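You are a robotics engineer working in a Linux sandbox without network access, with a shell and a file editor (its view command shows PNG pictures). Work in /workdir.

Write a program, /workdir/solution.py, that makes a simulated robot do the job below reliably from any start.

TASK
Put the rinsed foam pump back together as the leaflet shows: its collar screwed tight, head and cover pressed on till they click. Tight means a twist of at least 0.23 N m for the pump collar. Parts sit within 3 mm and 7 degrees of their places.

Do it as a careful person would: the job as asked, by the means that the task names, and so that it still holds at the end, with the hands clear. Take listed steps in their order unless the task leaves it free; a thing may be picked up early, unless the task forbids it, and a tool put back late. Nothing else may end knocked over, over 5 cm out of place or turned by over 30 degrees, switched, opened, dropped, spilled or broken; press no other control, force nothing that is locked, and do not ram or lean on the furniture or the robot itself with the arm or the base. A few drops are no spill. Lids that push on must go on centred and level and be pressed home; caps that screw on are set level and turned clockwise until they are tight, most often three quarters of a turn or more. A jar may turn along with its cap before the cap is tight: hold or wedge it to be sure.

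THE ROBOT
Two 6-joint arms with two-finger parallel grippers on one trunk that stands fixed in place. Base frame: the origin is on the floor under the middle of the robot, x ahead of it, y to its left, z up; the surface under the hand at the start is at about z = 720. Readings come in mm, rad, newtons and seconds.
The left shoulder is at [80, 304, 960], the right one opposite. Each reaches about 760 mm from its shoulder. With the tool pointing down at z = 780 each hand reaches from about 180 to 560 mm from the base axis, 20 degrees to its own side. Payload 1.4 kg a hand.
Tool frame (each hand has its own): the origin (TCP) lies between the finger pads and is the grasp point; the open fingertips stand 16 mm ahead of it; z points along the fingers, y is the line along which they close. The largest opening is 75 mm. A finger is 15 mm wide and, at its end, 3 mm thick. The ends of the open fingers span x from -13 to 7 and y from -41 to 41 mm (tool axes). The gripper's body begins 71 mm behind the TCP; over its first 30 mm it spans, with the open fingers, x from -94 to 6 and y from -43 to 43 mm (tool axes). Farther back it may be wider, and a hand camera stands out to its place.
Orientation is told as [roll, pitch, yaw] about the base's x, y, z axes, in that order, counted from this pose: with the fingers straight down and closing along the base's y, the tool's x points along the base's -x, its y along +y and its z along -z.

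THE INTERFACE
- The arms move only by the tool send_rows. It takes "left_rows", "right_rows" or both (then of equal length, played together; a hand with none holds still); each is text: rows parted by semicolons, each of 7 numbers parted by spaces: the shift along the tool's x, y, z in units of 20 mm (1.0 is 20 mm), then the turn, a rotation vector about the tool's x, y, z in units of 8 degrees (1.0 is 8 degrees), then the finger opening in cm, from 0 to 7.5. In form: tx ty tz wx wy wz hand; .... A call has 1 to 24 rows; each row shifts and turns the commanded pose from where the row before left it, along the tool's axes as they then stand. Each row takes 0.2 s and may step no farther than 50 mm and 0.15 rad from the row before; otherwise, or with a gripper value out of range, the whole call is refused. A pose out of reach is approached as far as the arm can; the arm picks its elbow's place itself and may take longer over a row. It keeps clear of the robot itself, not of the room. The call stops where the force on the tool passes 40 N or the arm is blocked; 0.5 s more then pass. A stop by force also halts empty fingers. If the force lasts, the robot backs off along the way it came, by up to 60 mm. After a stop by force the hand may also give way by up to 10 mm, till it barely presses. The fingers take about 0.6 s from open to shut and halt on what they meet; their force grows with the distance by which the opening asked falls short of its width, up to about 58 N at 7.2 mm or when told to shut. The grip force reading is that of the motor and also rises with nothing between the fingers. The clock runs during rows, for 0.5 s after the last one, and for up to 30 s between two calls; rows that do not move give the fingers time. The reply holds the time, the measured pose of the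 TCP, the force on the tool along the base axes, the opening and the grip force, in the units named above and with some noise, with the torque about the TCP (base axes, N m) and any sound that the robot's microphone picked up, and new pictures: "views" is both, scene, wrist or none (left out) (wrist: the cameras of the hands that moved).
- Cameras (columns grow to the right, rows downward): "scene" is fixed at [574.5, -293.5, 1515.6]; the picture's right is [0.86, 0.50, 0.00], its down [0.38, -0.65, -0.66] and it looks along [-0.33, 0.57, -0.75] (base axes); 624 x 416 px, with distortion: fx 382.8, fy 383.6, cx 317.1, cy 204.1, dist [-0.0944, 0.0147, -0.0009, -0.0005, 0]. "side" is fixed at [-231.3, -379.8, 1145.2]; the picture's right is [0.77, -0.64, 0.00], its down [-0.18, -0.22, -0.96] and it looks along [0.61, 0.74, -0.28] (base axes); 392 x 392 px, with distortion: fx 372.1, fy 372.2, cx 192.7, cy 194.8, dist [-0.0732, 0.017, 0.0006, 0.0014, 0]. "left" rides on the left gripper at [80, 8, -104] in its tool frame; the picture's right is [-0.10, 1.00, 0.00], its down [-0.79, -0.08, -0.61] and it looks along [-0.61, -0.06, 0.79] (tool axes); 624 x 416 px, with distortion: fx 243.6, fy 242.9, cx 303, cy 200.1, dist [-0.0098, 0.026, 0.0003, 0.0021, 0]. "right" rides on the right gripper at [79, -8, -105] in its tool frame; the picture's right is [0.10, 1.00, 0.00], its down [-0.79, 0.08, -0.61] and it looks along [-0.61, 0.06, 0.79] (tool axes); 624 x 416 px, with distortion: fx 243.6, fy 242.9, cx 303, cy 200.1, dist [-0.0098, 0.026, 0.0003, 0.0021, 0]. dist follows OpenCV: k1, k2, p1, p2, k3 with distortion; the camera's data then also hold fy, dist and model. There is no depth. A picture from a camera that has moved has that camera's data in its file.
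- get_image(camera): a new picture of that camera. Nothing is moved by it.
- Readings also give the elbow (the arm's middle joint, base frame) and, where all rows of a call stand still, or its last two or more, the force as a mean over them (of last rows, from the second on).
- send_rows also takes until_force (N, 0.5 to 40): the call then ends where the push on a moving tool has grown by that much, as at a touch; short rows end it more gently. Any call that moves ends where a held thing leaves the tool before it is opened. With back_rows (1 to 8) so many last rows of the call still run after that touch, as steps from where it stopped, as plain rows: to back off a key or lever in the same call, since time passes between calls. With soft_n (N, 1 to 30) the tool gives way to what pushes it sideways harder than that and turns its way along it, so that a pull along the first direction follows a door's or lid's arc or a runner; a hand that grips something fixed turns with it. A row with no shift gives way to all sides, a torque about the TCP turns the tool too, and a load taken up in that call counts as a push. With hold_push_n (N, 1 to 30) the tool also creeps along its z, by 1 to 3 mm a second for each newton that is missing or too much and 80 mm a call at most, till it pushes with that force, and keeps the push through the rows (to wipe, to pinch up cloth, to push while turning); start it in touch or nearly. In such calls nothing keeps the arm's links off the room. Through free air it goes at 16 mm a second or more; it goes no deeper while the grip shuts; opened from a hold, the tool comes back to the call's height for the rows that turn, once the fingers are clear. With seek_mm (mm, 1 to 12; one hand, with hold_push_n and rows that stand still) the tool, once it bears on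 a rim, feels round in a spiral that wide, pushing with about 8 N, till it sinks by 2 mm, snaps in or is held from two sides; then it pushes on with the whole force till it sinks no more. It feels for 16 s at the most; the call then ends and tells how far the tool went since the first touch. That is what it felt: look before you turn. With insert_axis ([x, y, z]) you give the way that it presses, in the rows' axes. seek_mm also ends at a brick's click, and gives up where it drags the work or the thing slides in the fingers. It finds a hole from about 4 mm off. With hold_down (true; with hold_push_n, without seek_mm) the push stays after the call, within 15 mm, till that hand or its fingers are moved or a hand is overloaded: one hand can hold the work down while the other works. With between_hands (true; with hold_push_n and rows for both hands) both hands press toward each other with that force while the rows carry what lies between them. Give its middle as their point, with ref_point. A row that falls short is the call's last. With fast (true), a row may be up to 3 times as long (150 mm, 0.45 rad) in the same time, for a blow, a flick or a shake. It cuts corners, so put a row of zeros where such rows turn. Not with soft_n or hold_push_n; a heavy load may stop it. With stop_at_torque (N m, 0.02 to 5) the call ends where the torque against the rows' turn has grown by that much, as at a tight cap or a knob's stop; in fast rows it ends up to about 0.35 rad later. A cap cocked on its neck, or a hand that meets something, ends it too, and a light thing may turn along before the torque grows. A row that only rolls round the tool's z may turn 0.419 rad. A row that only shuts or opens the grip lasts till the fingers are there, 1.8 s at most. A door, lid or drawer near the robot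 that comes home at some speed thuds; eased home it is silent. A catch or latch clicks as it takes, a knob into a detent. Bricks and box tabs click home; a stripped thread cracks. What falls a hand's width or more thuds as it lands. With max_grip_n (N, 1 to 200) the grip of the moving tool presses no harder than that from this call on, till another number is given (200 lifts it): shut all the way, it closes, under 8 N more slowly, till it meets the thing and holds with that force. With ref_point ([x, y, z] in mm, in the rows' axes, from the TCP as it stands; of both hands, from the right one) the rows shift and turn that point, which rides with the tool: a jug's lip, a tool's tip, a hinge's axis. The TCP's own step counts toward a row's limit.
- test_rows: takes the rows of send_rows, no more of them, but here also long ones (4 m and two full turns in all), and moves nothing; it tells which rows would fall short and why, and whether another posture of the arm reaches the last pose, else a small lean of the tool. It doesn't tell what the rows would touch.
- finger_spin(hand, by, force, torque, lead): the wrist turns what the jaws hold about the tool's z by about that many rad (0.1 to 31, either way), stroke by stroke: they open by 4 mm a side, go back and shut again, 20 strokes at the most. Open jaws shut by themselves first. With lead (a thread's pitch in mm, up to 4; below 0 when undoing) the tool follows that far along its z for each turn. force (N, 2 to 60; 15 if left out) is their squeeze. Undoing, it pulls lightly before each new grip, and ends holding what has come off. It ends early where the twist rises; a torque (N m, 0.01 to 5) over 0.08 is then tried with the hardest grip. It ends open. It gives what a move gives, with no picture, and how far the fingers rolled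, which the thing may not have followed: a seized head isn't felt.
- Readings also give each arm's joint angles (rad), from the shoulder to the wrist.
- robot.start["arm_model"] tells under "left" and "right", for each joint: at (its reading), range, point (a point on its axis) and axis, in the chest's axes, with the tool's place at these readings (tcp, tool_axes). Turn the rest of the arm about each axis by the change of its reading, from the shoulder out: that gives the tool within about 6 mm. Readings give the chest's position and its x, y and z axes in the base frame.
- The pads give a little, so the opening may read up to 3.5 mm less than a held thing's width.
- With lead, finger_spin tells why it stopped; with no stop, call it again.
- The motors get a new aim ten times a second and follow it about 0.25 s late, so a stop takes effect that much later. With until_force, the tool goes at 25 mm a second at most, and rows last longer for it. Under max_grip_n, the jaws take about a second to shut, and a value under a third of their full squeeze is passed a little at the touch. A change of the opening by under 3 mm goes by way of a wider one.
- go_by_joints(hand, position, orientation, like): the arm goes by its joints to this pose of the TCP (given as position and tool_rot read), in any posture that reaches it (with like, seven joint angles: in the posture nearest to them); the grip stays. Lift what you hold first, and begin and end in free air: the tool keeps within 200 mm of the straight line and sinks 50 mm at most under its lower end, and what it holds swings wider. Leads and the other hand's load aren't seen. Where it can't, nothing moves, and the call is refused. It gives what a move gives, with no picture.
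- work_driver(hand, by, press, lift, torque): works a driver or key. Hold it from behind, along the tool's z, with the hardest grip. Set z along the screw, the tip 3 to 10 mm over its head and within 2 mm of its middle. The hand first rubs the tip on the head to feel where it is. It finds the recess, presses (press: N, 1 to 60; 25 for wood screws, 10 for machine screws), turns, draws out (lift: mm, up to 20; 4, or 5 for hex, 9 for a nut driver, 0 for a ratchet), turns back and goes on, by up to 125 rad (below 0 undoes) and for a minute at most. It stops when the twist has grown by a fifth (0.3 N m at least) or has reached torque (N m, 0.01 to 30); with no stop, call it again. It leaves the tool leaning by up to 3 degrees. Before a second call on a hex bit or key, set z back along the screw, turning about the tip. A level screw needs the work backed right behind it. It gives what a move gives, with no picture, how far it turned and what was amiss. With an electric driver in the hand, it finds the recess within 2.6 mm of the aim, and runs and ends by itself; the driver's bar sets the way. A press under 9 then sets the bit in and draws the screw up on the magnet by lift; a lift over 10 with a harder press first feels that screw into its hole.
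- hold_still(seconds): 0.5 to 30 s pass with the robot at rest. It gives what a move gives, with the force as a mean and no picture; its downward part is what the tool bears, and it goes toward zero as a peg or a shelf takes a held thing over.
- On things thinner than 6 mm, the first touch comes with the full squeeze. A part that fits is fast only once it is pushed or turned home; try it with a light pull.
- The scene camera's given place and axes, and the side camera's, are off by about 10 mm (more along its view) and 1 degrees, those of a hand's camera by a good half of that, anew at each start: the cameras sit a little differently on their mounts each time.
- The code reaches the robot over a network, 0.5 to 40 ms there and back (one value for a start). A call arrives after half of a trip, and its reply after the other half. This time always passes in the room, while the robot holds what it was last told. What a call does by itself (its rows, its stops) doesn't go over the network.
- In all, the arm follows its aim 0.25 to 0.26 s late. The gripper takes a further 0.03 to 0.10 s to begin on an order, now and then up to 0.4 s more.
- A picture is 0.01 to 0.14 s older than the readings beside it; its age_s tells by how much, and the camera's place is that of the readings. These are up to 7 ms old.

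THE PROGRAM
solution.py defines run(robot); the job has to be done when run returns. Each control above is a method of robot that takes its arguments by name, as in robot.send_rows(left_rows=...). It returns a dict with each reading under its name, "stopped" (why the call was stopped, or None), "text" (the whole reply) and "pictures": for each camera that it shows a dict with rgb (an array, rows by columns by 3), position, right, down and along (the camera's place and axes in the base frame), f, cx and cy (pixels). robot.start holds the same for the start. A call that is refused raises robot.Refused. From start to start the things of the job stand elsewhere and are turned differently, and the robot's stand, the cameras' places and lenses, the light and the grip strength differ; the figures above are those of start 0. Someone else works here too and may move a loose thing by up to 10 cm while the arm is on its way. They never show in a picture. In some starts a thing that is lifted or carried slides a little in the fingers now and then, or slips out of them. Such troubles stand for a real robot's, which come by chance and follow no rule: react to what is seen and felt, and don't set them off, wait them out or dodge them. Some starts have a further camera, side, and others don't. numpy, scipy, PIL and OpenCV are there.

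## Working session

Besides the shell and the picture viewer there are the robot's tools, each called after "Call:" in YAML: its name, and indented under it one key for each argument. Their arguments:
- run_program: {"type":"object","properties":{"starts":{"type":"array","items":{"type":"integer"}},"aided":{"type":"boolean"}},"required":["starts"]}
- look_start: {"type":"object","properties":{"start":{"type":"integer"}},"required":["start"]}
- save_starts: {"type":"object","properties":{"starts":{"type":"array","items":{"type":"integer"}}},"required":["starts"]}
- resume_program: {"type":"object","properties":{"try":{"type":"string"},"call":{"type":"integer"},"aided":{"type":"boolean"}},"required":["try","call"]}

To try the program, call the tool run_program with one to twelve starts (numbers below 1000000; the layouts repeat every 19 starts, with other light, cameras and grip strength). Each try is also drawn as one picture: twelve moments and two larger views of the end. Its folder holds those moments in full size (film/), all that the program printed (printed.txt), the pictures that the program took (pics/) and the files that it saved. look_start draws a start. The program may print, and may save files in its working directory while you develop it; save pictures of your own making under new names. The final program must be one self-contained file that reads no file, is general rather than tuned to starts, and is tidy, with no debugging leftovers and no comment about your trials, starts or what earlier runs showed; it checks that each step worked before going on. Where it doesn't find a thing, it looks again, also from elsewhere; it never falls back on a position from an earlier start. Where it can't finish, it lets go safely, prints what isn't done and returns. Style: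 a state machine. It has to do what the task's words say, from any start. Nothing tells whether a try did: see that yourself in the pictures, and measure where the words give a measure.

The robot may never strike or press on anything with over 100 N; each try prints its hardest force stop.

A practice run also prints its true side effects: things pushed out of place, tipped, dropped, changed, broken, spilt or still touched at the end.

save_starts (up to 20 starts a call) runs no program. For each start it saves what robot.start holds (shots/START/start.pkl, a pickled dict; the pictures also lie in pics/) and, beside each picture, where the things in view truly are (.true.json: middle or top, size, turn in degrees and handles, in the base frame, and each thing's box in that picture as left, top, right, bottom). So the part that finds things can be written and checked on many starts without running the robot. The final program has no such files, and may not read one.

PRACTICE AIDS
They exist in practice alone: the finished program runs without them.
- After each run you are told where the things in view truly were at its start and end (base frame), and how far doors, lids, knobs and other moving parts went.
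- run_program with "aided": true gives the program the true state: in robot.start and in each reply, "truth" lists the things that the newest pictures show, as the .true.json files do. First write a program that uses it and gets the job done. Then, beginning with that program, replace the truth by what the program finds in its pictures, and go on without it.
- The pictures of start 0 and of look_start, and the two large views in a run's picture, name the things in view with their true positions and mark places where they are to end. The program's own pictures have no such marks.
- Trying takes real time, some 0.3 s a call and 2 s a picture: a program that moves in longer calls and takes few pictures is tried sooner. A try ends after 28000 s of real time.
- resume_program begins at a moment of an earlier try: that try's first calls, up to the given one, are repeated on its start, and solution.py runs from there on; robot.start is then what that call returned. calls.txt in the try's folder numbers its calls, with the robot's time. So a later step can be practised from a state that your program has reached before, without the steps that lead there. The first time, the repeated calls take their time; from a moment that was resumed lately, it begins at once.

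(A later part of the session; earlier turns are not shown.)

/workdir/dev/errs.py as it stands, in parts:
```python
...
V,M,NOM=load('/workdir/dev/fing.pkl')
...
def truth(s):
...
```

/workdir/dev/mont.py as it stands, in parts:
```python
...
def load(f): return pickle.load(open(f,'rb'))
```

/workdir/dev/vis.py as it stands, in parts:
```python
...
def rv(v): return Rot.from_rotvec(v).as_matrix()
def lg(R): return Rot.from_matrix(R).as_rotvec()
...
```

View /workdir/pics/m.png

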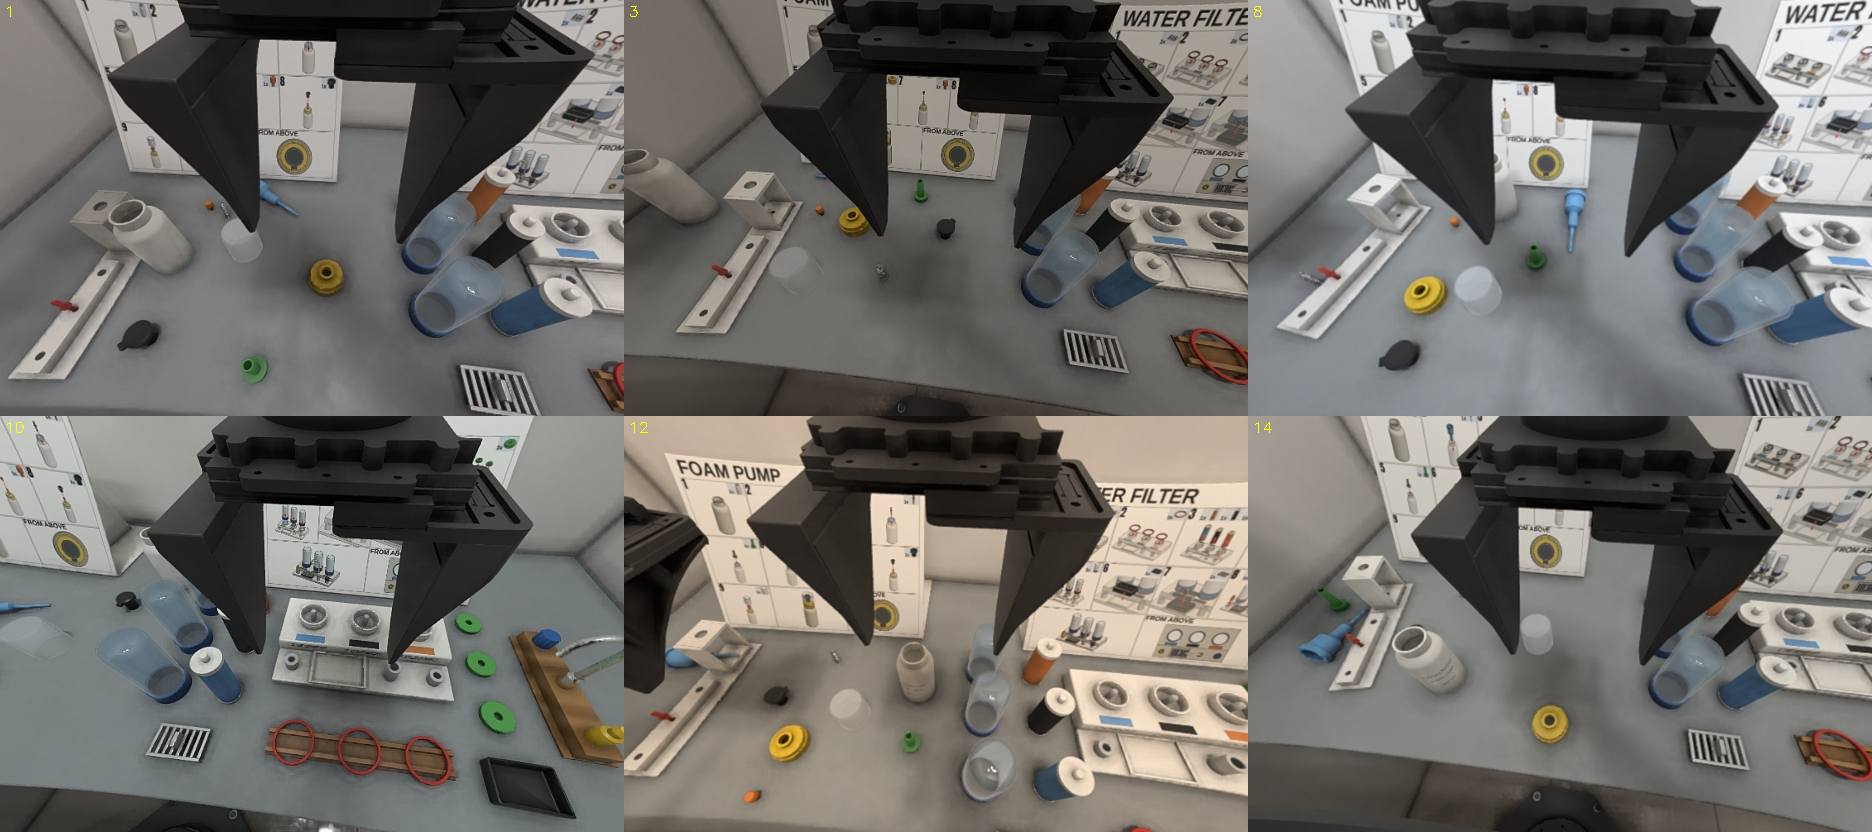

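```bash
cd /workdir; cat > dev/arm.py <<'EOF'
import numpy as np
from scipy.spatial.transform import Rotation as Rot
from vis import rv,lg,unit
DOWN=np.diag([-1.,1.,-1.]); UP=np.array([0,0,1.]); TABLE=720.
LOW=np.array([-2.5,-1.536,-1.536,-3.107,-1.536,-2.059]); HIGH=np.array([2.5,2.059,1.483,-0.035,1.536,2.059])
UPPER,FORE,FORE_ANGLE,WRIST=264.0,np.hypot(245,60),np.arctan2(245,60),74.0
TO_WRIST=np.array([-44.0,0,-166.2])
def about(axis,angle):
    angle=np.asarray(angle,float); R=np.zeros(angle.shape+(3,3)); i,j=(axis+1)%3,(axis+2)%3
    R[...,axis,axis]=1; R[...,i,i]=R[...,j,j]=np.cos(angle); R[...,j,i]=np.sin(angle); R[...,i,j]=-np.sin(angle)
    return R
def facing(yaw,lean=0.0,roll=0.0): return about(2,yaw)@about(1,-np.asarray(lean))@about(0,roll)@DOWN
def forward(base,q):
    """TCP, tool axes and the chain of joints"""
    a=np.cumsum(q[...,1:4],-1)+[0,FORE_ANGLE,np.pi]; L=np.array([UPPER,FORE,WRIST])
    z=np.zeros(q.shape[:-1]+(1,))
    r=20+np.concatenate([z,np.cumsum(L*np.sin(a),-1)],-1); h=np.concatenate([z,np.cumsum(L*np.cos(a),-1)],-1)
    chain=base+np.stack([r*np.cos(q[...,:1]),r*np.sin(q[...,:1]),h],-1)
    R=about(2,q[...,0])@about(1,a[...,2]-np.pi)@about(0,q[...,4])@about(2,q[...,5])@DOWN
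    return chain[...,3,:]-R@TO_WRIST,R,chain
def inverse(base,p,R):
    w=p+R@TO_WRIST-base; q0=np.arctan2(w[...,1],w[...,0]); M=about(2,-q0)@R@DOWN
    pitch=np.arctan2(M[...,0,2],M[...,2,2]); q4=-np.arcsin(np.clip(M[...,1,2],-1,1)); q5=np.arctan2(M[...,1,0],M[...,1,1])
    r=np.hypot(w[...,0],w[...,1])-20+WRIST*np.sin(pitch); h=w[...,2]+WRIST*np.cos(pitch)
    c=(r*r+h*h-UPPER**2-FORE**2)/(2*UPPER*FORE); bend=np.arccos(np.clip(c,-1,1))
    q1=np.arctan2(r,h)-np.arctan2(FORE*np.sin(bend),UPPER+FORE*np.cos(bend)); q2=bend-FORE_ANGLE
    q=np.stack([q0,q1,q2,pitch-q1-q2,q4,q5],-1)
    return q,np.minimum(np.minimum(q-LOW,HIGH-q).min(-1),bend-0.3)
def bias(err,q):
    p,R,chain=forward(np.zeros(3),q); hand=p+R@[-44,0,-120]; out=np.stack([np.cos(q[...,0]),np.sin(q[...,0]),0*q[...,0]],-1)
    lever=((hand[...,None,:]-chain[...,:3,:])*out[...,None,:]).sum(-1)/300
    d=np.zeros(q.shape)+err[:6]; d[...,1:4]+=err[6:9]*(lever-[0.9,0.5,0]); return d/100
class Arm:
    def __init__(s,robot,h,shared):
        s.robot=robot; s.h=h; s.side=1 if h=='left' else -1; s.sh=shared; s.base=np.array([60,300*s.side,960.]); s.err=np.zeros(15); s.g=7.5
    def read(s,k): return s.sh['r'][s.h+'_'+k]
    def reading(s): return np.array(s.read('position'),float),Rot.from_euler('xyz',s.read('tool_rot')).as_matrix()@DOWN
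    def joints(s): return inverse(s.base,*s.reading())[0]
    def true(s,q,err=None):
        err=s.err if err is None else err
        p,R,_=forward(s.base,q+bias(err,q)); return p+err[9:12]+R@err[12:15],R
    def pose(s): return s.true(s.joints())
    def solve(s,p,R):
        q,m=inverse(s.base,p-s.err[9:12]-R@s.err[12:15],R); q=q-bias(s.err,q-bias(s.err,q))
        return q,np.minimum(m,np.minimum(q-LOW,HIGH-q).min(-1))
    def play(s,P,Rs,**kw):
        p,R=s.reading(); rows=[]
        for p1,R1 in zip(P,Rs):
            rows.append(' '.join('%.4f'%v for v in np.r_[R.T@(p1-p)/20,lg(R.T@R1)/np.radians(8),s.g])); p,R=p1,R1
        for i in range(0,len(rows),24):
            s.sh['r']=r=s.robot.send_rows(**{s.h+'_rows':';'.join(rows[i:i+24])},**kw)
            if r['stopped'] or 'out of reach' in r['text']: print('!!',s.h,r['stopped'],[l for l in r['text'].split('\n') if 'reach' in l]); return False
        return True
    def line(s,p,R=None,step=25,**kw):
        p0,R0=s.reading(); R=s.pose()[1] if R is None else R
        q,m=s.solve(np.array(p,float),R)
        if m<0.01: print('UNREACHABLE',s.h,p,q); return False
        p1,R1,_=forward(s.base,q); w=lg(R0.T@R1)
        n=int(np.ceil(1.5*max(np.linalg.norm(p1-p0)/step,np.linalg.norm(w)/0.13,0.1))); f=np.arange(1,n+1)/n; f=f*f*(3-2*f)
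        return s.play(p0+f[:,None]*(p1-p0),R0@rv(f[:,None]*w),**kw)
    def swing(s,p,R):
        q0=s.joints(); q,m=s.solve(np.array(p,float),R)
        if m<0.01: print('UNREACHABLE',s.h,p,q); return False
        P,Rs,_=forward(s.base,q0+np.linspace(0,1,21)[:,None]*(q-q0))
        d=max(np.linalg.norm(np.diff(P,axis=0),axis=1).max()/35,np.linalg.norm(lg(Rs[1:]@Rs[:-1].transpose(0,2,1)),axis=1).max()/0.14)*20
        n=int(np.ceil(1.5*d+0.01)); f=np.arange(1,n+1)/n; f=f*f*(3-2*f)
        return s.play(*forward(s.base,q0+f[:,None]*(q-q0))[:2])
    def settle(s,p,R,tol=0.5,n=5):
        for k in range(n):
            e=np.linalg.norm(s.pose()[0]-p)
            if e<tol: break
            s.line(p,R)
        return k,round(e,2)
    def grip(s,mm,**kw):
        s.g=mm/10; s.sh['r']=s.robot.send_rows(**{s.h+'_rows':'0 0 0 0 0 0 %.3f'%s.g},**kw)
    def pic(s,tag=None):
        import pickle
        r=s.robot.get_image(camera=s.h); s.truth={t['name'].split()[-1]:t for t in r.get('truth',[])}
        if tag: pickle.dump(dict(pic=r['pictures'][s.h],r={k:v for k,v in s.sh['r'].items() if k!='pictures'},truth=r.get('truth')),open(tag+'.pkl','wb'))
        return r['pictures'][s.h]
EOF
cat > dev/errfit2.py <<'EOF'
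import sys; sys.path.insert(0,'/workdir/dev')
from errs import *; import arm
D=load('/workdir/dev/errs.pkl'); E={}
for s in (0,13):
  for h in ('left','right'):
    A=arm.Arm(None,h,{}); ds=[d for d in D if d['s']==s and d['h']==h]
    c,Rc=NOM[h]; m=M[(s,h)]; c=c+m[:3]; Rc=Rc@rv(m[3:]/100)
    Q=np.array([arm.inverse(A.base,d['p'],d['R'])[0] for d in ds]); sg=A.side
    print('ik check',np.abs(Q*[-sg,1,1,1,sg,sg]+[0,0,np.pi/2,np.pi/2,np.pi/2,0]-[d['q'] for d in ds]).max(0)*1000)
    Li=np.array([np.linalg.inv(np.linalg.cholesky(d['cov']*0.3+np.diag([.3,.3,.3,.01,.01,.01]))) for d in ds])
    def res(x):
        p,R=A.true(Q,x); e=np.c_[p+R@c-[d['c'] for d in ds],lg(R@Rc@np.array([d['Rv'].T for d in ds]))*100]
        return np.r_[(Li@e[...,None]).ravel(),x/([4]*6+[2]*3+[10]*3+[1]*3)]
    so=least_squares(res,np.zeros(15),loss='cauchy'); E[s,h]=so.x; print(s,h,so.cost,so.x)
pickle.dump(E,open('/workdir/dev/E.pkl','wb'))
EOF
python3 dev/errfit2.py
cat > solution.py <<'EOF'
import sys; sys.path.insert(0,'/workdir/dev')
from arm import *; import pickle
np.set_printoptions(suppress=True,linewidth=200,precision=2)
def run(robot):
    T={t['name'].split()[-1]:t for t in robot.start['truth']}
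    sh={'r':robot.start}; L=Arm(robot,'left',sh); R=Arm(robot,'right',sh)
    E=pickle.load(open('/workdir/dev/E.pkl','rb')); L.err=E[13,'left']; R.err=E[13,'right']
    R.swing([250,-330,970],facing(0))
    W=np.array([340,70.,0]); az=np.arctan2(W[1]+300,W[0]-60); u=np.array([np.cos(az),np.sin(az),0])
    R.swing(W-u*80+[0,0,925],facing(az,1.15))
    for n,tip,d,f in [('spring',28,10,5),('pin',40,8,5),('piston',33,13,10),('mesh',11,12,5),('collar',5,51,15),('head',18,31,10),('cover',25,52,10)]:
        c=np.array(T[n]['centre']); yaw=np.arctan2(c[1]-300,c[0]-60)
        if n=='head': yaw=np.radians(162-90-180)+0*yaw; yaw=-np.radians(108)
        if n=='mesh': yaw=-0.6
        Rt=facing(yaw); p=np.r_[c[:2],TABLE+tip+16]
        L.g=min(75,d+18)/10; L.swing(np.r_[c[:2],900],Rt); L.line(p+[0,0,50],Rt); print(n,L.settle(p+[0,0,50],Rt)); L.pic(n+'_a')
        L.line(p,Rt,10); print(L.settle(p,Rt)); L.pic(n+'_b')
        L.grip(0,max_grip_n=f); print('gap',L.read('finger_gap'),L.read('gripper_force')); L.pic(n+'_c')
        L.line(np.r_[c[:2],900],Rt); print('gap',L.read('finger_gap'),L.read('gripper_force'))
        for k,y in enumerate((-0.7,-1.5)):
            L.swing(W+[0,0,915],facing(y)); L.pic(f'{n}_own{k}'); R.pic(f'{n}_side{k}'); print(L.pose()[0],L.truth.get(n))
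        L.swing(np.r_[c[:2],900],Rt); L.line(p+[0,0,20],Rt); L.settle(p+[0,0,20],Rt); L.line(p,Rt,5); L.grip(min(75,d+18)); L.line(np.r_[c[:2],900],Rt)
EOF
```

```text
ik check [1.76 2.66 2.21 2.76 2.22 2.3 ]
0 left 110.58322403575781 [-1.09 -1.45  2.58 -6.69  1.92 -5.3   1.1  -2.6   4.19 -9.91 -0.85 -4.1  -1.52 -0.   -7.17]
ik check [1.41 1.96 4.46 2.66 1.16 1.83]
0 right 52.917880112847456 [ 0.    2.57 -0.61  4.87 -3.46  1.91 -0.41  1.18  1.51 12.04  6.45 -1.94  0.68  0.16 -6.34]
ik check [2.43 1.94 2.44 2.95 2.32 1.89]
13 left 123.12485453868098 [-0.09 -0.96  0.51 -1.9   1.64 -1.72  0.43 -0.46  4.59 -4.94 -2.57  0.4  -1.18  0.83 -1.48]
ik check [1.09 2.71 5.61 3.35 1.43 2.36]
13 right 67.50651143790009 [  0.8   -1.43   0.74  -0.11  -5.18   3.32   1.14   0.24   0.4    0.01   6.82 -12.73  -0.59   0.34 -11.46]
```

Call:
run_program:
  starts: [13]
  aided: true

```text
start 13: the program ran to its end; ended at 242 s after 221 calls; force stops 0; side effects: none; picture: runs/006_start13/film.png
truly, at the start (base frame, mm): pump bottle middle [230.0, 228.0, 779.0], turned 161.0 degrees; pump barrel middle [400.0, 55.0, 732.0], turned -56.0 degrees; pump spring middle [331.0, 457.0, 738.0], turned 136.0 degrees; valve pin middle [272.0, 333.0, 748.0], turned -86.0 degrees; pump piston middle [331.0, 152.0, 743.0], turned 58.0 degrees; foam mesh middle [339.0, 267.0, 730.0], turned -160.0 degrees; pump collar middle [270.0, 16.0, 735.0], turned 43.0 degrees; pump head middle [218.0, 119.0, 734.0], turned 162.0 degrees; pump cover middle [453.0, 211.0, 747.0], turned -68.0 degrees; parts holder middle [317.0, 336.0, 762.0], turned -86.0 degrees; filter housing middle [305.0, -145.0, 785.0], turned -90.0 degrees; filter housing middle [393.0, -145.0, 785.0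], turned -90.0 degrees; filter housing middle [481.0, -145.0, 785.0], turned -90.0 degrees; sediment cartridge middle [305.0, -240.0, 777.0], turned -90.0 degrees; drip grid middle [227.0, -200.0, 733.0], turned -90.0 degrees; carbon cartridge middle [393.0, -240.0, 777.0], turned -90.0 degrees
truly, at the end (base frame, mm): pump bottle middle [230.0, 228.0, 779.0], turned 161.0 degrees; pump barrel middle [400.0, 55.0, 732.0], turned -56.0 degrees; pump spring middle [337.0, 455.0, 738.0], turned 142.0 degrees; valve pin middle [256.0, 372.0, 726.0], turned -151.0 degrees; pump piston middle [331.0, 154.0, 743.0], turned 58.0 degrees; foam mesh middle [341.0, 267.0, 730.0], turned -161.0 degrees; pump collar middle [270.0, 16.0, 735.0], turned 43.0 degrees; pump head middle [218.0, 119.0, 734.0], turned 162.0 degrees; pump cover middle [462.0, 209.0, 747.0], turned -70.0 degrees; leaflet middle [637.0, 213.0, 853.0], turned -89.0 degrees; filter housing middle [305.0, -145.0, 785.0], turned -90.0 degrees; parts holder middle [317.0, 336.0, 762.0], turned -86.0 degrees; filter housing middle [393.0, -145.0, 785.0], turned -90.0 degrees; filter housing middle [481.0, -145.0, 785.0], turned -90.0 degrees; sediment cartridge middle [305.0, -240.0, 777.0], turned -90.0 degrees; drip grid middle [227.0, -200.0, 733.0], turned -90.0 degrees
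other arm; short by 4.0 mm and 0.017 rad)']
!! left None ['left hand out of reach, approached as far as the arm can: row 1 (row 1: the arm would meet the other arm; short by 4.0 mm and 0.017 rad)']
(4, np.float64(196.53))
gap 0.9 0.1
!! left None ['left hand out of reach, approached as far as the arm can: row 1 (row 1: the arm would meet the other arm; short by 4.0 mm and 0.017 rad)']
gap 0.9 0.1
[304.24  46.7  916.98] {'name': 'pump head', 'centre': [218.0, 119.0, 734.0], 'size': [31.0, 36.0, 29.0], 'yaw': 162.0, 'tilt': 0, 'foot_top_z': [720.0, 749.0]}
[357.62  62.51 913.45] {'name': 'pump head', 'centre': [218.0, 119.0, 734.0], 'size': [31.0, 36.0, 29.0], 'yaw': 162.0, 'tilt': 0, 'foot_top_z': [720.0, 749.0]}
!! left None ['left hand out of reach, approached as far as the arm can: row 5 (row 5: the arm would meet the other arm; short by 30.0 mm and 0.087 rad)']
!! left None ['left hand out of reach, approached as far as the arm can: row 2 (row 2: the arm would meet the other arm; short by 10.0 mm and 0.017 rad)']
!! left None ['left hand out of reach, approached as far as the arm can: row 1 (row 1: the arm would meet the other arm; short by 4.0 mm and 0.0 rad)']
!! left None ['left hand out of reach, approached as far as the arm can: row 1 (row 1: the arm would meet the other arm; short by 3.0 mm and 0.0 rad)']
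!! left None ['left hand out of reach, approached as far as the arm can: row 1 (row 1: the arm would meet the other arm; short by 4.0 mm and 0.0 rad)']
!! left None ['left hand out of reach, approached as far as the arm can: row 1 (row 1: the arm would meet the other arm; short by 3.0 mm and 0.0 rad)']
!! left None ['left hand out of reach, approached as far as the arm can: row 1 (row 1: the arm would meet the other arm; short by 4.0 mm and 0.0 rad)']
!! left None ['left hand out of reach, approached as far as the arm can: row 14 (row 14: the arm would meet the other arm; short by 3.0 mm and 0.0 rad)']
!! left None ['left hand out of reach, approached as far as the arm can: row 1 (row 1: the arm would meet the other arm; short by 5.0 mm and 0.017 rad)']
cover (4, np.float64(3.91))
(2, np.float64(0.43))
gap 50.7 9.9
gap 50.7 10.0
[341.52  69.06 915.66] {'name': 'pump cover', 'centre': [343.0, 69.0, 902.0], 'size': [52.0, 52.0, 54.0], 'yaw': -96.0, 'tilt': 1, 'foot_top_z': [875.0, 929.0]}
[364.19  70.21 918.36] {'name': 'pump cover', 'centre': [367.0, 70.0, 905.0], 'size': [52.0, 52.0, 54.0], 'yaw': -138.0, 'tilt': 6, 'foot_top_z': [874.0, 935.0]}
```

```bash
cd /workdir; ls; ls dev runs runs/006_start13 | head -120; cat runs/006_start13/printed.txt | head -150
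```

```text
dev
pics
runs
shots
solution.py
start0
dev:
E.pkl
__pycache__
arm.py
base.py
errfit.py
errfit2.py
errs.pkl
errs.py
fing.pkl
fingers.py
mont.py
reach.py
vis.py

runs:
002_start9
003_start0
004_start0
005_start0
005_start13
006_start13

runs/006_start13:
calls.txt
collar_a.pkl
collar_b.pkl
collar_c.pkl
collar_own0.pkl
collar_own1.pkl
collar_side0.pkl
collar_side1.pkl
cover_a.pkl
cover_b.pkl
cover_c.pkl
cover_own0.pkl
cover_own1.pkl
cover_side0.pkl
cover_side1.pkl
film
film.png
head_a.pkl
head_b.pkl
head_c.pkl
head_own0.pkl
head_own1.pkl
head_side0.pkl
head_side1.pkl
mesh_a.pkl
mesh_b.pkl
mesh_c.pkl
mesh_own0.pkl
mesh_own1.pkl
mesh_side0.pkl
mesh_side1.pkl
pics
pin_a.pkl
pin_b.pkl
pin_c.pkl
pin_own0.pkl
pin_own1.pkl
pin_side0.pkl
pin_side1.pkl
piston_a.pkl
piston_b.pkl
piston_c.pkl
piston_own0.pkl
piston_own1.pkl
piston_side0.pkl
piston_side1.pkl
printed.txt
solution.py
spring_a.pkl
spring_b.pkl
spring_c.pkl
spring_own0.pkl
spring_own1.pkl
spring_side0.pkl
spring_side1.pkl
spring (4, np.float64(1.0))
(4, np.float64(1.97))
gap 8.2 33.9
gap 8.2 33.0
[338.89  70.63 916.72] {'name': 'pump spring', 'centre': [339.0, 71.0, 892.0], 'size': [10.0, 10.0, 36.0], 'yaw': 72.0, 'tilt': 3, 'foot_top_z': [873.0, 910.0]}
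[358.31  74.3  912.23] {'name': 'pump spring', 'centre': [362.0, 76.0, 887.0], 'size': [10.0, 10.0, 36.0], 'yaw': 30.0, 'tilt': 4, 'foot_top_z': [868.0, 905.0]}
pin (4, np.float64(0.41))
(1, np.float64(0.46))
gap 5.1 7.0
gap 5.1 6.8
[340.69  71.91 918.4 ] {'name': 'valve pin', 'centre': [341.0, 73.0, 889.0], 'size': [10.0, 10.0, 46.0], 'yaw': -135.0, 'tilt': 1, 'foot_top_z': [866.0, 912.0]}
[359.47  71.35 914.69] {'name': 'valve pin', 'centre': [363.0, 73.0, 885.0], 'size': [10.0, 10.0, 46.0], 'yaw': -178.0, 'tilt': 4, 'foot_top_z': [862.0, 908.0]}
piston (2, np.float64(0.32))
(3, np.float64(0.41))
gap 12.4 11.2
gap 12.4 11.5
[340.89  69.77 919.1 ] {'name': 'pump piston', 'centre': [341.0, 70.0, 893.0], 'size': [27.0, 27.0, 47.0], 'yaw': 47.0, 'tilt': 1, 'foot_top_z': [870.0, 917.0]}
[360.28  69.72 914.63] {'name': 'pump piston', 'centre': [364.0, 71.0, 889.0], 'size': [27.0, 27.0, 47.0], 'yaw': 4.0, 'tilt': 5, 'foot_top_z': [864.0, 914.0]}
mesh (4, np.float64(1.68))
(4, np.float64(0.96))
gap 11.5 4.2
gap 11.5 3.6
[343.39  70.79 917.43] {'name': 'foam mesh', 'centre': [343.0, 72.0, 897.0], 'size': [12.0, 12.0, 20.0], 'yaw': -167.0, 'tilt': 1, 'foot_top_z': [887.0, 907.0]}
[359.8  69.8 914.4] {'name': 'foam mesh', 'centre': [363.0, 72.0, 893.0], 'size': [12.0, 12.0, 20.0], 'yaw': 151.0, 'tilt': 5, 'foot_top_z': [883.0, 904.0]}
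!! left None ['left hand out of reach, approached as far as the arm can: row 11 (row 11: the arm would meet the other arm; short by 18.0 mm and 0.017 rad)']
!! left None ['left hand out of reach, approached as far as the arm can: row 1 (row 1: the arm would meet the other arm; short by 4.0 mm and 0.0 rad)']
!! left None ['left hand out of reach, approached as far as the arm can: row 1 (row 1: the arm would meet the other arm; short by 5.0 mm and 0.0 rad)']
!! left None ['left hand out of reach, approached as far as the arm can: row 1 (row 1: the arm would meet the other arm; short by 4.0 mm and 0.0 rad)']
!! left None ['left hand out of reach, approached as far as the arm can: row 1 (row 1: the arm would meet the other arm; short by 4.0 mm and 0.0 rad)']
!! left None ['left hand out of reach, approached as far as the arm can: row 1 (row 1: the arm would meet the other arm; short by 4.0 mm and 0.0 rad)']
!! left None ['left hand out of reach, approached as far as the arm can: row 1 (row 1: the arm would meet the other arm; short by 5.0 mm and 0.0 rad)']
collar (4, np.float64(134.91))
!! left None ['left hand out of reach, approached as far as the arm can: row 3 (row 3: the arm would meet the other arm; short by 3.0 mm and 0.0 rad)']
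!! left None ['left hand out of reach, approached as far as the arm can: row 1 (row 1: the arm would meet the other arm; short by 4.0 mm and 0.0 rad)']
!! left None ['left hand out of reach, approached as far as the arm can: row 1 (row 1: the arm would meet the other arm; short by 4.0 mm and 0.0 rad)']
!! left None ['left hand out of reach, approached as far as the arm can: row 1 (row 1: the arm would meet the other arm; short by 4.0 mm and 0.0 rad)']
!! left None ['left hand out of reach, approached as far as the arm can: row 1 (row 1: the arm would meet the other arm; short by 4.0 mm and 0.0 rad)']
!! left None ['left hand out of reach, approached as far as the arm can: row 1 (row 1: the arm would meet the other arm; short by 4.0 mm and 0.0 rad)']
(4, np.float64(177.7))
gap 0.1 0.0
!! left None ['left hand out of reach, approached as far as the arm can: row 1 (row 1: the arm would meet the other arm; short by 10.0 mm and 0.017 rad)']
gap 0.1 0.0
[327.11  46.5  914.47] {'name': 'pump collar', 'centre': [270.0, 16.0, 735.0], 'size': [51.0, 51.0, 30.0], 'yaw': 43.0, 'tilt': 0, 'foot_top_z': [720.0, 750.0]}
[357.81  65.41 914.37] {'name': 'pump collar', 'centre': [270.0, 16.0, 735.0], 'size': [51.0, 51.0, 30.0], 'yaw': 43.0, 'tilt': 0, 'foot_top_z': [720.0, 750.0]}
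!! left None ['left hand out of reach, approached as far as the arm can: row 4 (row 4: the arm would meet the other arm; short by 24.0 mm and 0.122 rad)']
!! left None ['left hand out of reach, approached as far as the arm can: row 1 (row 1: the arm would meet the other arm; short by 4.0 mm and 0.0 rad)']
!! left None ['left hand out of reach, approached as far as the arm can: row 1 (row 1: the arm would meet the other arm; short by 3.0 mm and 0.0 rad)']
!! left None ['left hand out of reach, approached as far as the arm can: row 1 (row 1: the arm would meet the other arm; short by 4.0 mm and 0.0 rad)']
!! left None ['left hand out of reach, approached as far as the arm can: row 1 (row 1: the arm would meet the other arm; short by 4.0 mm and 0.0 rad)']
!! left None ['left hand out of reach, approached as far as the arm can: row 1 (row 1: the arm would meet the other arm; short by 3.0 mm and 0.0 rad)']
!! left None ['left hand out of reach, approached as far as the arm can: row 1 (row 1: the arm would meet the other arm; short by 4.0 mm and 0.0 rad)']
!! left None ['left hand out of reach, approached as far as the arm can: row 9 (row 9: the arm would meet the other arm; short by 3.0 mm and 0.0 rad)']
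!! left None ['left hand out of reach, approached as far as the arm can: row 1 (row 1: the arm would meet the other arm; short by 7.0 mm and 0.017 rad)']
!! left None ['left hand out of reach, approached as far as the arm can: row 2 (row 2: the arm would meet the other arm; short by 12.0 mm and 0.07 rad)']
!! left None ['left hand out of reach, approached as far as the arm can: row 1 (row 1: the arm would meet the other arm; short by 4.0 mm and 0.017 rad)']
!! left None ['left hand out of reach, approached as far as the arm can: row 1 (row 1: the arm would meet the other arm; short by 5.0 mm and 0.017 rad)']
!! left None ['left hand out of reach, approached as far as the arm can: row 1 (row 1: the arm would meet the other arm; short by 5.0 mm and 0.017 rad)']
!! left None ['left hand out of reach, approached as far as the arm can: row 1 (row 1: the arm would meet the other arm; short by 4.0 mm and 0.017 rad)']
!! left None ['left hand out of reach, approached as far as the arm can: row 1 (row 1: the arm would meet the other arm; short by 4.0 mm and 0.017 rad)']
!! left None ['left hand out of reach, approached as far as the arm can: row 1 (row 1: the arm would meet the other arm; short by 4.0 mm and 0.017 rad)']
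head (4, np.float64(160.57))
!! left None ['left hand out of reach, approached as far as the arm can: row 3 (row 3: the arm would meet the other arm; short by 3.0 mm and 0.017 rad)']
!! left None ['left hand out of reach, approached as far as the arm can: row 1 (row 1: the arm would meet the other arm; short by 4.0 mm and 0.017 rad)']
!! left None ['left hand out of reach, approached as far as the arm can: row 1 (row 1: the arm would meet the other arm; short by 4.0 mm and 0.017 rad)']
!! left None ['left hand out of reach, approached as far as the arm can: row 1 (row 1: the arm would meet the other arm; short by 4.0 mm and 0.017 rad)']
!! left None ['left hand out of reach, approached as far as the arm can: row 1 (row 1: the arm would meet the other arm; short by 4.0 mm and 0.017 rad)']
!! left None ['left hand out of reach, approached as far as the arm can: row 1 (row 1: the arm would meet the other arm; short by 4.0 mm and 0.017 rad)']
(4, np.float64(196.53))
gap 0.9 0.1
!! left None ['left hand out of reach, approached as far as the arm can: row 1 (row 1: the arm would meet the other arm; short by 4.0 mm and 0.017 rad)']
gap 0.9 0.1
[304.24  46.7  916.98] {'name': 'pump head', 'centre': [218.0, 119.0, 734.0], 'size': [31.0, 36.0, 29.0], 'yaw': 162.0, 'tilt': 0, 'foot_top_z': [720.0, 749.0]}
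[357.62  62.51 913.45] {'name': 'pump head', 'centre': [218.0, 119.0, 734.0], 'size': [31.0, 36.0, 29.0], 'yaw': 162.0, 'tilt': 0, 'foot_top_z': [720.0, 749.0]}
!! left None ['left hand out of reach, approached as far as the arm can: row 5 (row 5: the arm would meet the other arm; short by 30.0 mm and 0.087 rad)']
!! left None ['left hand out of reach, approached as far as the arm can: row 2 (row 2: the arm would meet the other arm; short by 10.0 mm and 0.017 rad)']
!! left None ['left hand out of reach, approached as far as the arm can: row 1 (row 1: the arm would meet the other arm; short by 4.0 mm and 0.0 rad)']
!! left None ['left hand out of reach, approached as far as the arm can: row 1 (row 1: the arm would meet the other arm; short by 3.0 mm and 0.0 rad)']
!! left None ['left hand out of reach, approached as far as the arm can: row 1 (row 1: the arm would meet the other arm; short by 4.0 mm and 0.0 rad)']
!! left None ['left hand out of reach, approached as far as the arm can: row 1 (row 1: the arm would meet the other arm; short by 3.0 mm and 0.0 rad)']
!! left None ['left hand out of reach, approached as far as the arm can: row 1 (row 1: the arm would meet the other arm; short by 4.0 mm and 0.0 rad)']
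!! left None ['left hand out of reach, approached as far as the arm can: row 14 (row 14: the arm would meet the other arm; short by 3.0 mm and 0.0 rad)']
!! left None ['left hand out of reach, approached as far as the arm can: row 1 (row 1: the arm would meet the other arm; short by 5.0 mm and 0.017 rad)']
cover (4, np.float64(3.91))
(2, np.float64(0.43))
gap 50.7 9.9
gap 50.7 10.0
[341.52  69.06 915.66] {'name': 'pump cover', 'centre': [343.0, 69.0, 902.0], 'size': [52.0, 52.0, 54.0], 'yaw': -96.0, 'tilt': 1, 'foot_top_z': [875.0, 929.0]}
[364.19  70.21 918.36] {'name': 'pump cover', 'centre': [367.0, 70.0, 905.0], 'size': [52.0, 52.0, 54.0], 'yaw': -138.0, 'tilt': 6, 'foot_top_z': [874.0, 935.0]}
```

```bash
cd /workdir; cat dev/arm.py; cat solution.py
```

```text
import numpy as np
from scipy.spatial.transform import Rotation as Rot
from vis import rv,lg,unit
DOWN=np.diag([-1.,1.,-1.]); UP=np.array([0,0,1.]); TABLE=720.
LOW=np.array([-2.5,-1.536,-1.536,-3.107,-1.536,-2.059]); HIGH=np.array([2.5,2.059,1.483,-0.035,1.536,2.059])
UPPER,FORE,FORE_ANGLE,WRIST=264.0,np.hypot(245,60),np.arctan2(245,60),74.0
TO_WRIST=np.array([-44.0,0,-166.2])
def about(axis,angle):
    angle=np.asarray(angle,float); R=np.zeros(angle.shape+(3,3)); i,j=(axis+1)%3,(axis+2)%3
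    R[...,axis,axis]=1; R[...,i,i]=R[...,j,j]=np.cos(angle); R[...,j,i]=np.sin(angle); R[...,i,j]=-np.sin(angle)
    return R
def facing(yaw,lean=0.0,roll=0.0): return about(2,yaw)@about(1,-np.asarray(lean))@about(0,roll)@DOWN
def forward(base,q):
    """TCP, tool axes and the chain of joints"""
    a=np.cumsum(q[...,1:4],-1)+[0,FORE_ANGLE,np.pi]; L=np.array([UPPER,FORE,WRIST])
    z=np.zeros(q.shape[:-1]+(1,))
    r=20+np.concatenate([z,np.cumsum(L*np.sin(a),-1)],-1); h=np.concatenate([z,np.cumsum(L*np.cos(a),-1)],-1)
    chain=base+np.stack([r*np.cos(q[...,:1]),r*np.sin(q[...,:1]),h],-1)
    R=about(2,q[...,0])@about(1,a[...,2]-np.pi)@about(0,q[...,4])@about(2,q[...,5])@DOWN
    return chain[...,3,:]-R@TO_WRIST,R,chain
def inverse(base,p,R):
    w=p+R@TO_WRIST-base; q0=np.arctan2(w[...,1],w[...,0]); M=about(2,-q0)@R@DOWN
    pitch=np.arctan2(M[...,0,2],M[...,2,2]); q4=-np.arcsin(np.clip(M[...,1,2],-1,1)); q5=np.arctan2(M[...,1,0],M[...,1,1])
    r=np.hypot(w[...,0],w[...,1])-20+WRIST*np.sin(pitch); h=w[...,2]+WRIST*np.cos(pitch)
    c=(r*r+h*h-UPPER**2-FORE**2)/(2*UPPER*FORE); bend=np.arccos(np.clip(c,-1,1))
    q1=np.arctan2(r,h)-np.arctan2(FORE*np.sin(bend),UPPER+FORE*np.cos(bend)); q2=bend-FORE_ANGLE
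    q=np.stack([q0,q1,q2,pitch-q1-q2,q4,q5],-1)
    return q,np.minimum(np.minimum(q-LOW,HIGH-q).min(-1),bend-0.3)
def bias(err,q):
    p,R,chain=forward(np.zeros(3),q); hand=p+R@[-44,0,-120]; out=np.stack([np.cos(q[...,0]),np.sin(q[...,0]),0*q[...,0]],-1)
    lever=((hand[...,None,:]-chain[...,:3,:])*out[...,None,:]).sum(-1)/300
    d=np.zeros(q.shape)+err[:6]; d[...,1:4]+=err[6:9]*(lever-[0.9,0.5,0]); return d/100
class Arm:
    def __init__(s,robot,h,shared):
        s.robot=robot; s.h=h; s.side=1 if h=='left' else -1; s.sh=shared; s.base=np.array([60,300*s.side,960.]); s.err=np.zeros(15); s.g=7.5
    def read(s,k): return s.sh['r'][s.h+'_'+k]
    def reading(s): return np.array(s.read('position'),float),Rot.from_euler('xyz',s.read('tool_rot')).as_matrix()@DOWN
    def joints(s): return inverse(s.base,*s.reading())[0]
    def true(s,q,err=None):
        err=s.err if err is None else err
        p,R,_=forward(s.base,q+bias(err,q)); return p+err[9:12]+R@err[12:15],R
    def pose(s): return s.true(s.joints())
    def solve(s,p,R):
        q,m=inverse(s.base,p-s.err[9:12]-R@s.err[12:15],R); q=q-bias(s.err,q-bias(s.err,q))
        return q,np.minimum(m,np.minimum(q-LOW,HIGH-q).min(-1))
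    def play(s,P,Rs,**kw):
        p,R=s.reading(); rows=[]
        for p1,R1 in zip(P,Rs):
            rows.append(' '.join('%.4f'%v for v in np.r_[R.T@(p1-p)/20,lg(R.T@R1)/np.radians(8),s.g])); p,R=p1,R1
        for i in range(0,len(rows),24):
            s.sh['r']=r=s.robot.send_rows(**{s.h+'_rows':';'.join(rows[i:i+24])},**kw)
            if r['stopped'] or 'out of reach' in r['text']: print('!!',s.h,r['stopped'],[l for l in r['text'].split('\n') if 'reach' in l]); return False
        return True
    def line(s,p,R=None,step=25,**kw):
        p0,R0=s.reading(); R=s.pose()[1] if R is None else R
        q,m=s.solve(np.array(p,float),R)
        if m<0.01: print('UNREACHABLE',s.h,p,q); return False
        p1,R1,_=forward(s.base,q); w=lg(R0.T@R1)
        n=int(np.ceil(1.5*max(np.linalg.norm(p1-p0)/step,np.linalg.norm(w)/0.13,0.1))); f=np.arange(1,n+1)/n; f=f*f*(3-2*f)
        return s.play(p0+f[:,None]*(p1-p0),R0@rv(f[:,None]*w),**kw)
    def swing(s,p,R):
        q0=s.joints(); q,m=s.solve(np.array(p,float),R)
        if m<0.01: print('UNREACHABLE',s.h,p,q); return False
        P,Rs,_=forward(s.base,q0+np.linspace(0,1,21)[:,None]*(q-q0))
        d=max(np.linalg.norm(np.diff(P,axis=0),axis=1).max()/35,np.linalg.norm(lg(Rs[1:]@Rs[:-1].transpose(0,2,1)),axis=1).max()/0.14)*20
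        n=int(np.ceil(1.5*d+0.01)); f=np.arange(1,n+1)/n; f=f*f*(3-2*f)
        return s.play(*forward(s.base,q0+f[:,None]*(q-q0))[:2])
    def settle(s,p,R,tol=0.5,n=5):
        for k in range(n):
            e=np.linalg.norm(s.pose()[0]-p)
            if e<tol: break
            s.line(p,R)
        return k,round(e,2)
    def grip(s,mm,**kw):
        s.g=mm/10; s.sh['r']=s.robot.send_rows(**{s.h+'_rows':'0 0 0 0 0 0 %.3f'%s.g},**kw)
    def pic(s,tag=None):
        import pickle
        r=s.robot.get_image(camera=s.h); s.truth={t['name'].split()[-1]:t for t in r.get('truth',[])}
        if tag: pickle.dump(dict(pic=r['pictures'][s.h],r={k:v for k,v in s.sh['r'].items() if k!='pictures'},truth=r.get('truth')),open(tag+'.pkl','wb'))
        return r['pictures'][s.h]
import sys; sys.path.insert(0,'/workdir/dev')
from arm import *; import pickle
np.set_printoptions(suppress=True,linewidth=200,precision=2)
def run(robot):
    T={t['name'].split()[-1]:t for t in robot.start['truth']}
    sh={'r':robot.start}; L=Arm(robot,'left',sh); R=Arm(robot,'right',sh)
    E=pickle.load(open('/workdir/dev/E.pkl','rb')); L.err=E[13,'left']; R.err=E[13,'right']
    R.swing([250,-330,970],facing(0))
    W=np.array([340,70.,0]); az=np.arctan2(W[1]+300,W[0]-60); u=np.array([np.cos(az),np.sin(az),0])
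    R.swing(W-u*80+[0,0,925],facing(az,1.15))
    for n,tip,d,f in [('spring',28,10,5),('pin',40,8,5),('piston',33,13,10),('mesh',11,12,5),('collar',5,51,15),('head',18,31,10),('cover',25,52,10)]:
        c=np.array(T[n]['centre']); yaw=np.arctan2(c[1]-300,c[0]-60)
        if n=='head': yaw=np.radians(162-90-180)+0*yaw; yaw=-np.radians(108)
        if n=='mesh': yaw=-0.6
        Rt=facing(yaw); p=np.r_[c[:2],TABLE+tip+16]
        L.g=min(75,d+18)/10; L.swing(np.r_[c[:2],900],Rt); L.line(p+[0,0,50],Rt); print(n,L.settle(p+[0,0,50],Rt)); L.pic(n+'_a')
        L.line(p,Rt,10); print(L.settle(p,Rt)); L.pic(n+'_b')
        L.grip(0,max_grip_n=f); print('gap',L.read('finger_gap'),L.read('gripper_force')); L.pic(n+'_c')
        L.line(np.r_[c[:2],900],Rt); print('gap',L.read('finger_gap'),L.read('gripper_force'))
        for k,y in enumerate((-0.7,-1.5)):
            L.swing(W+[0,0,915],facing(y)); L.pic(f'{n}_own{k}'); R.pic(f'{n}_side{k}'); print(L.pose()[0],L.truth.get(n))
        L.swing(np.r_[c[:2],900],Rt); L.line(p+[0,0,20],Rt); L.settle(p+[0,0,20],Rt); L.line(p,Rt,5); L.grip(min(75,d+18)); L.line(np.r_[c[:2],900],Rt)
```

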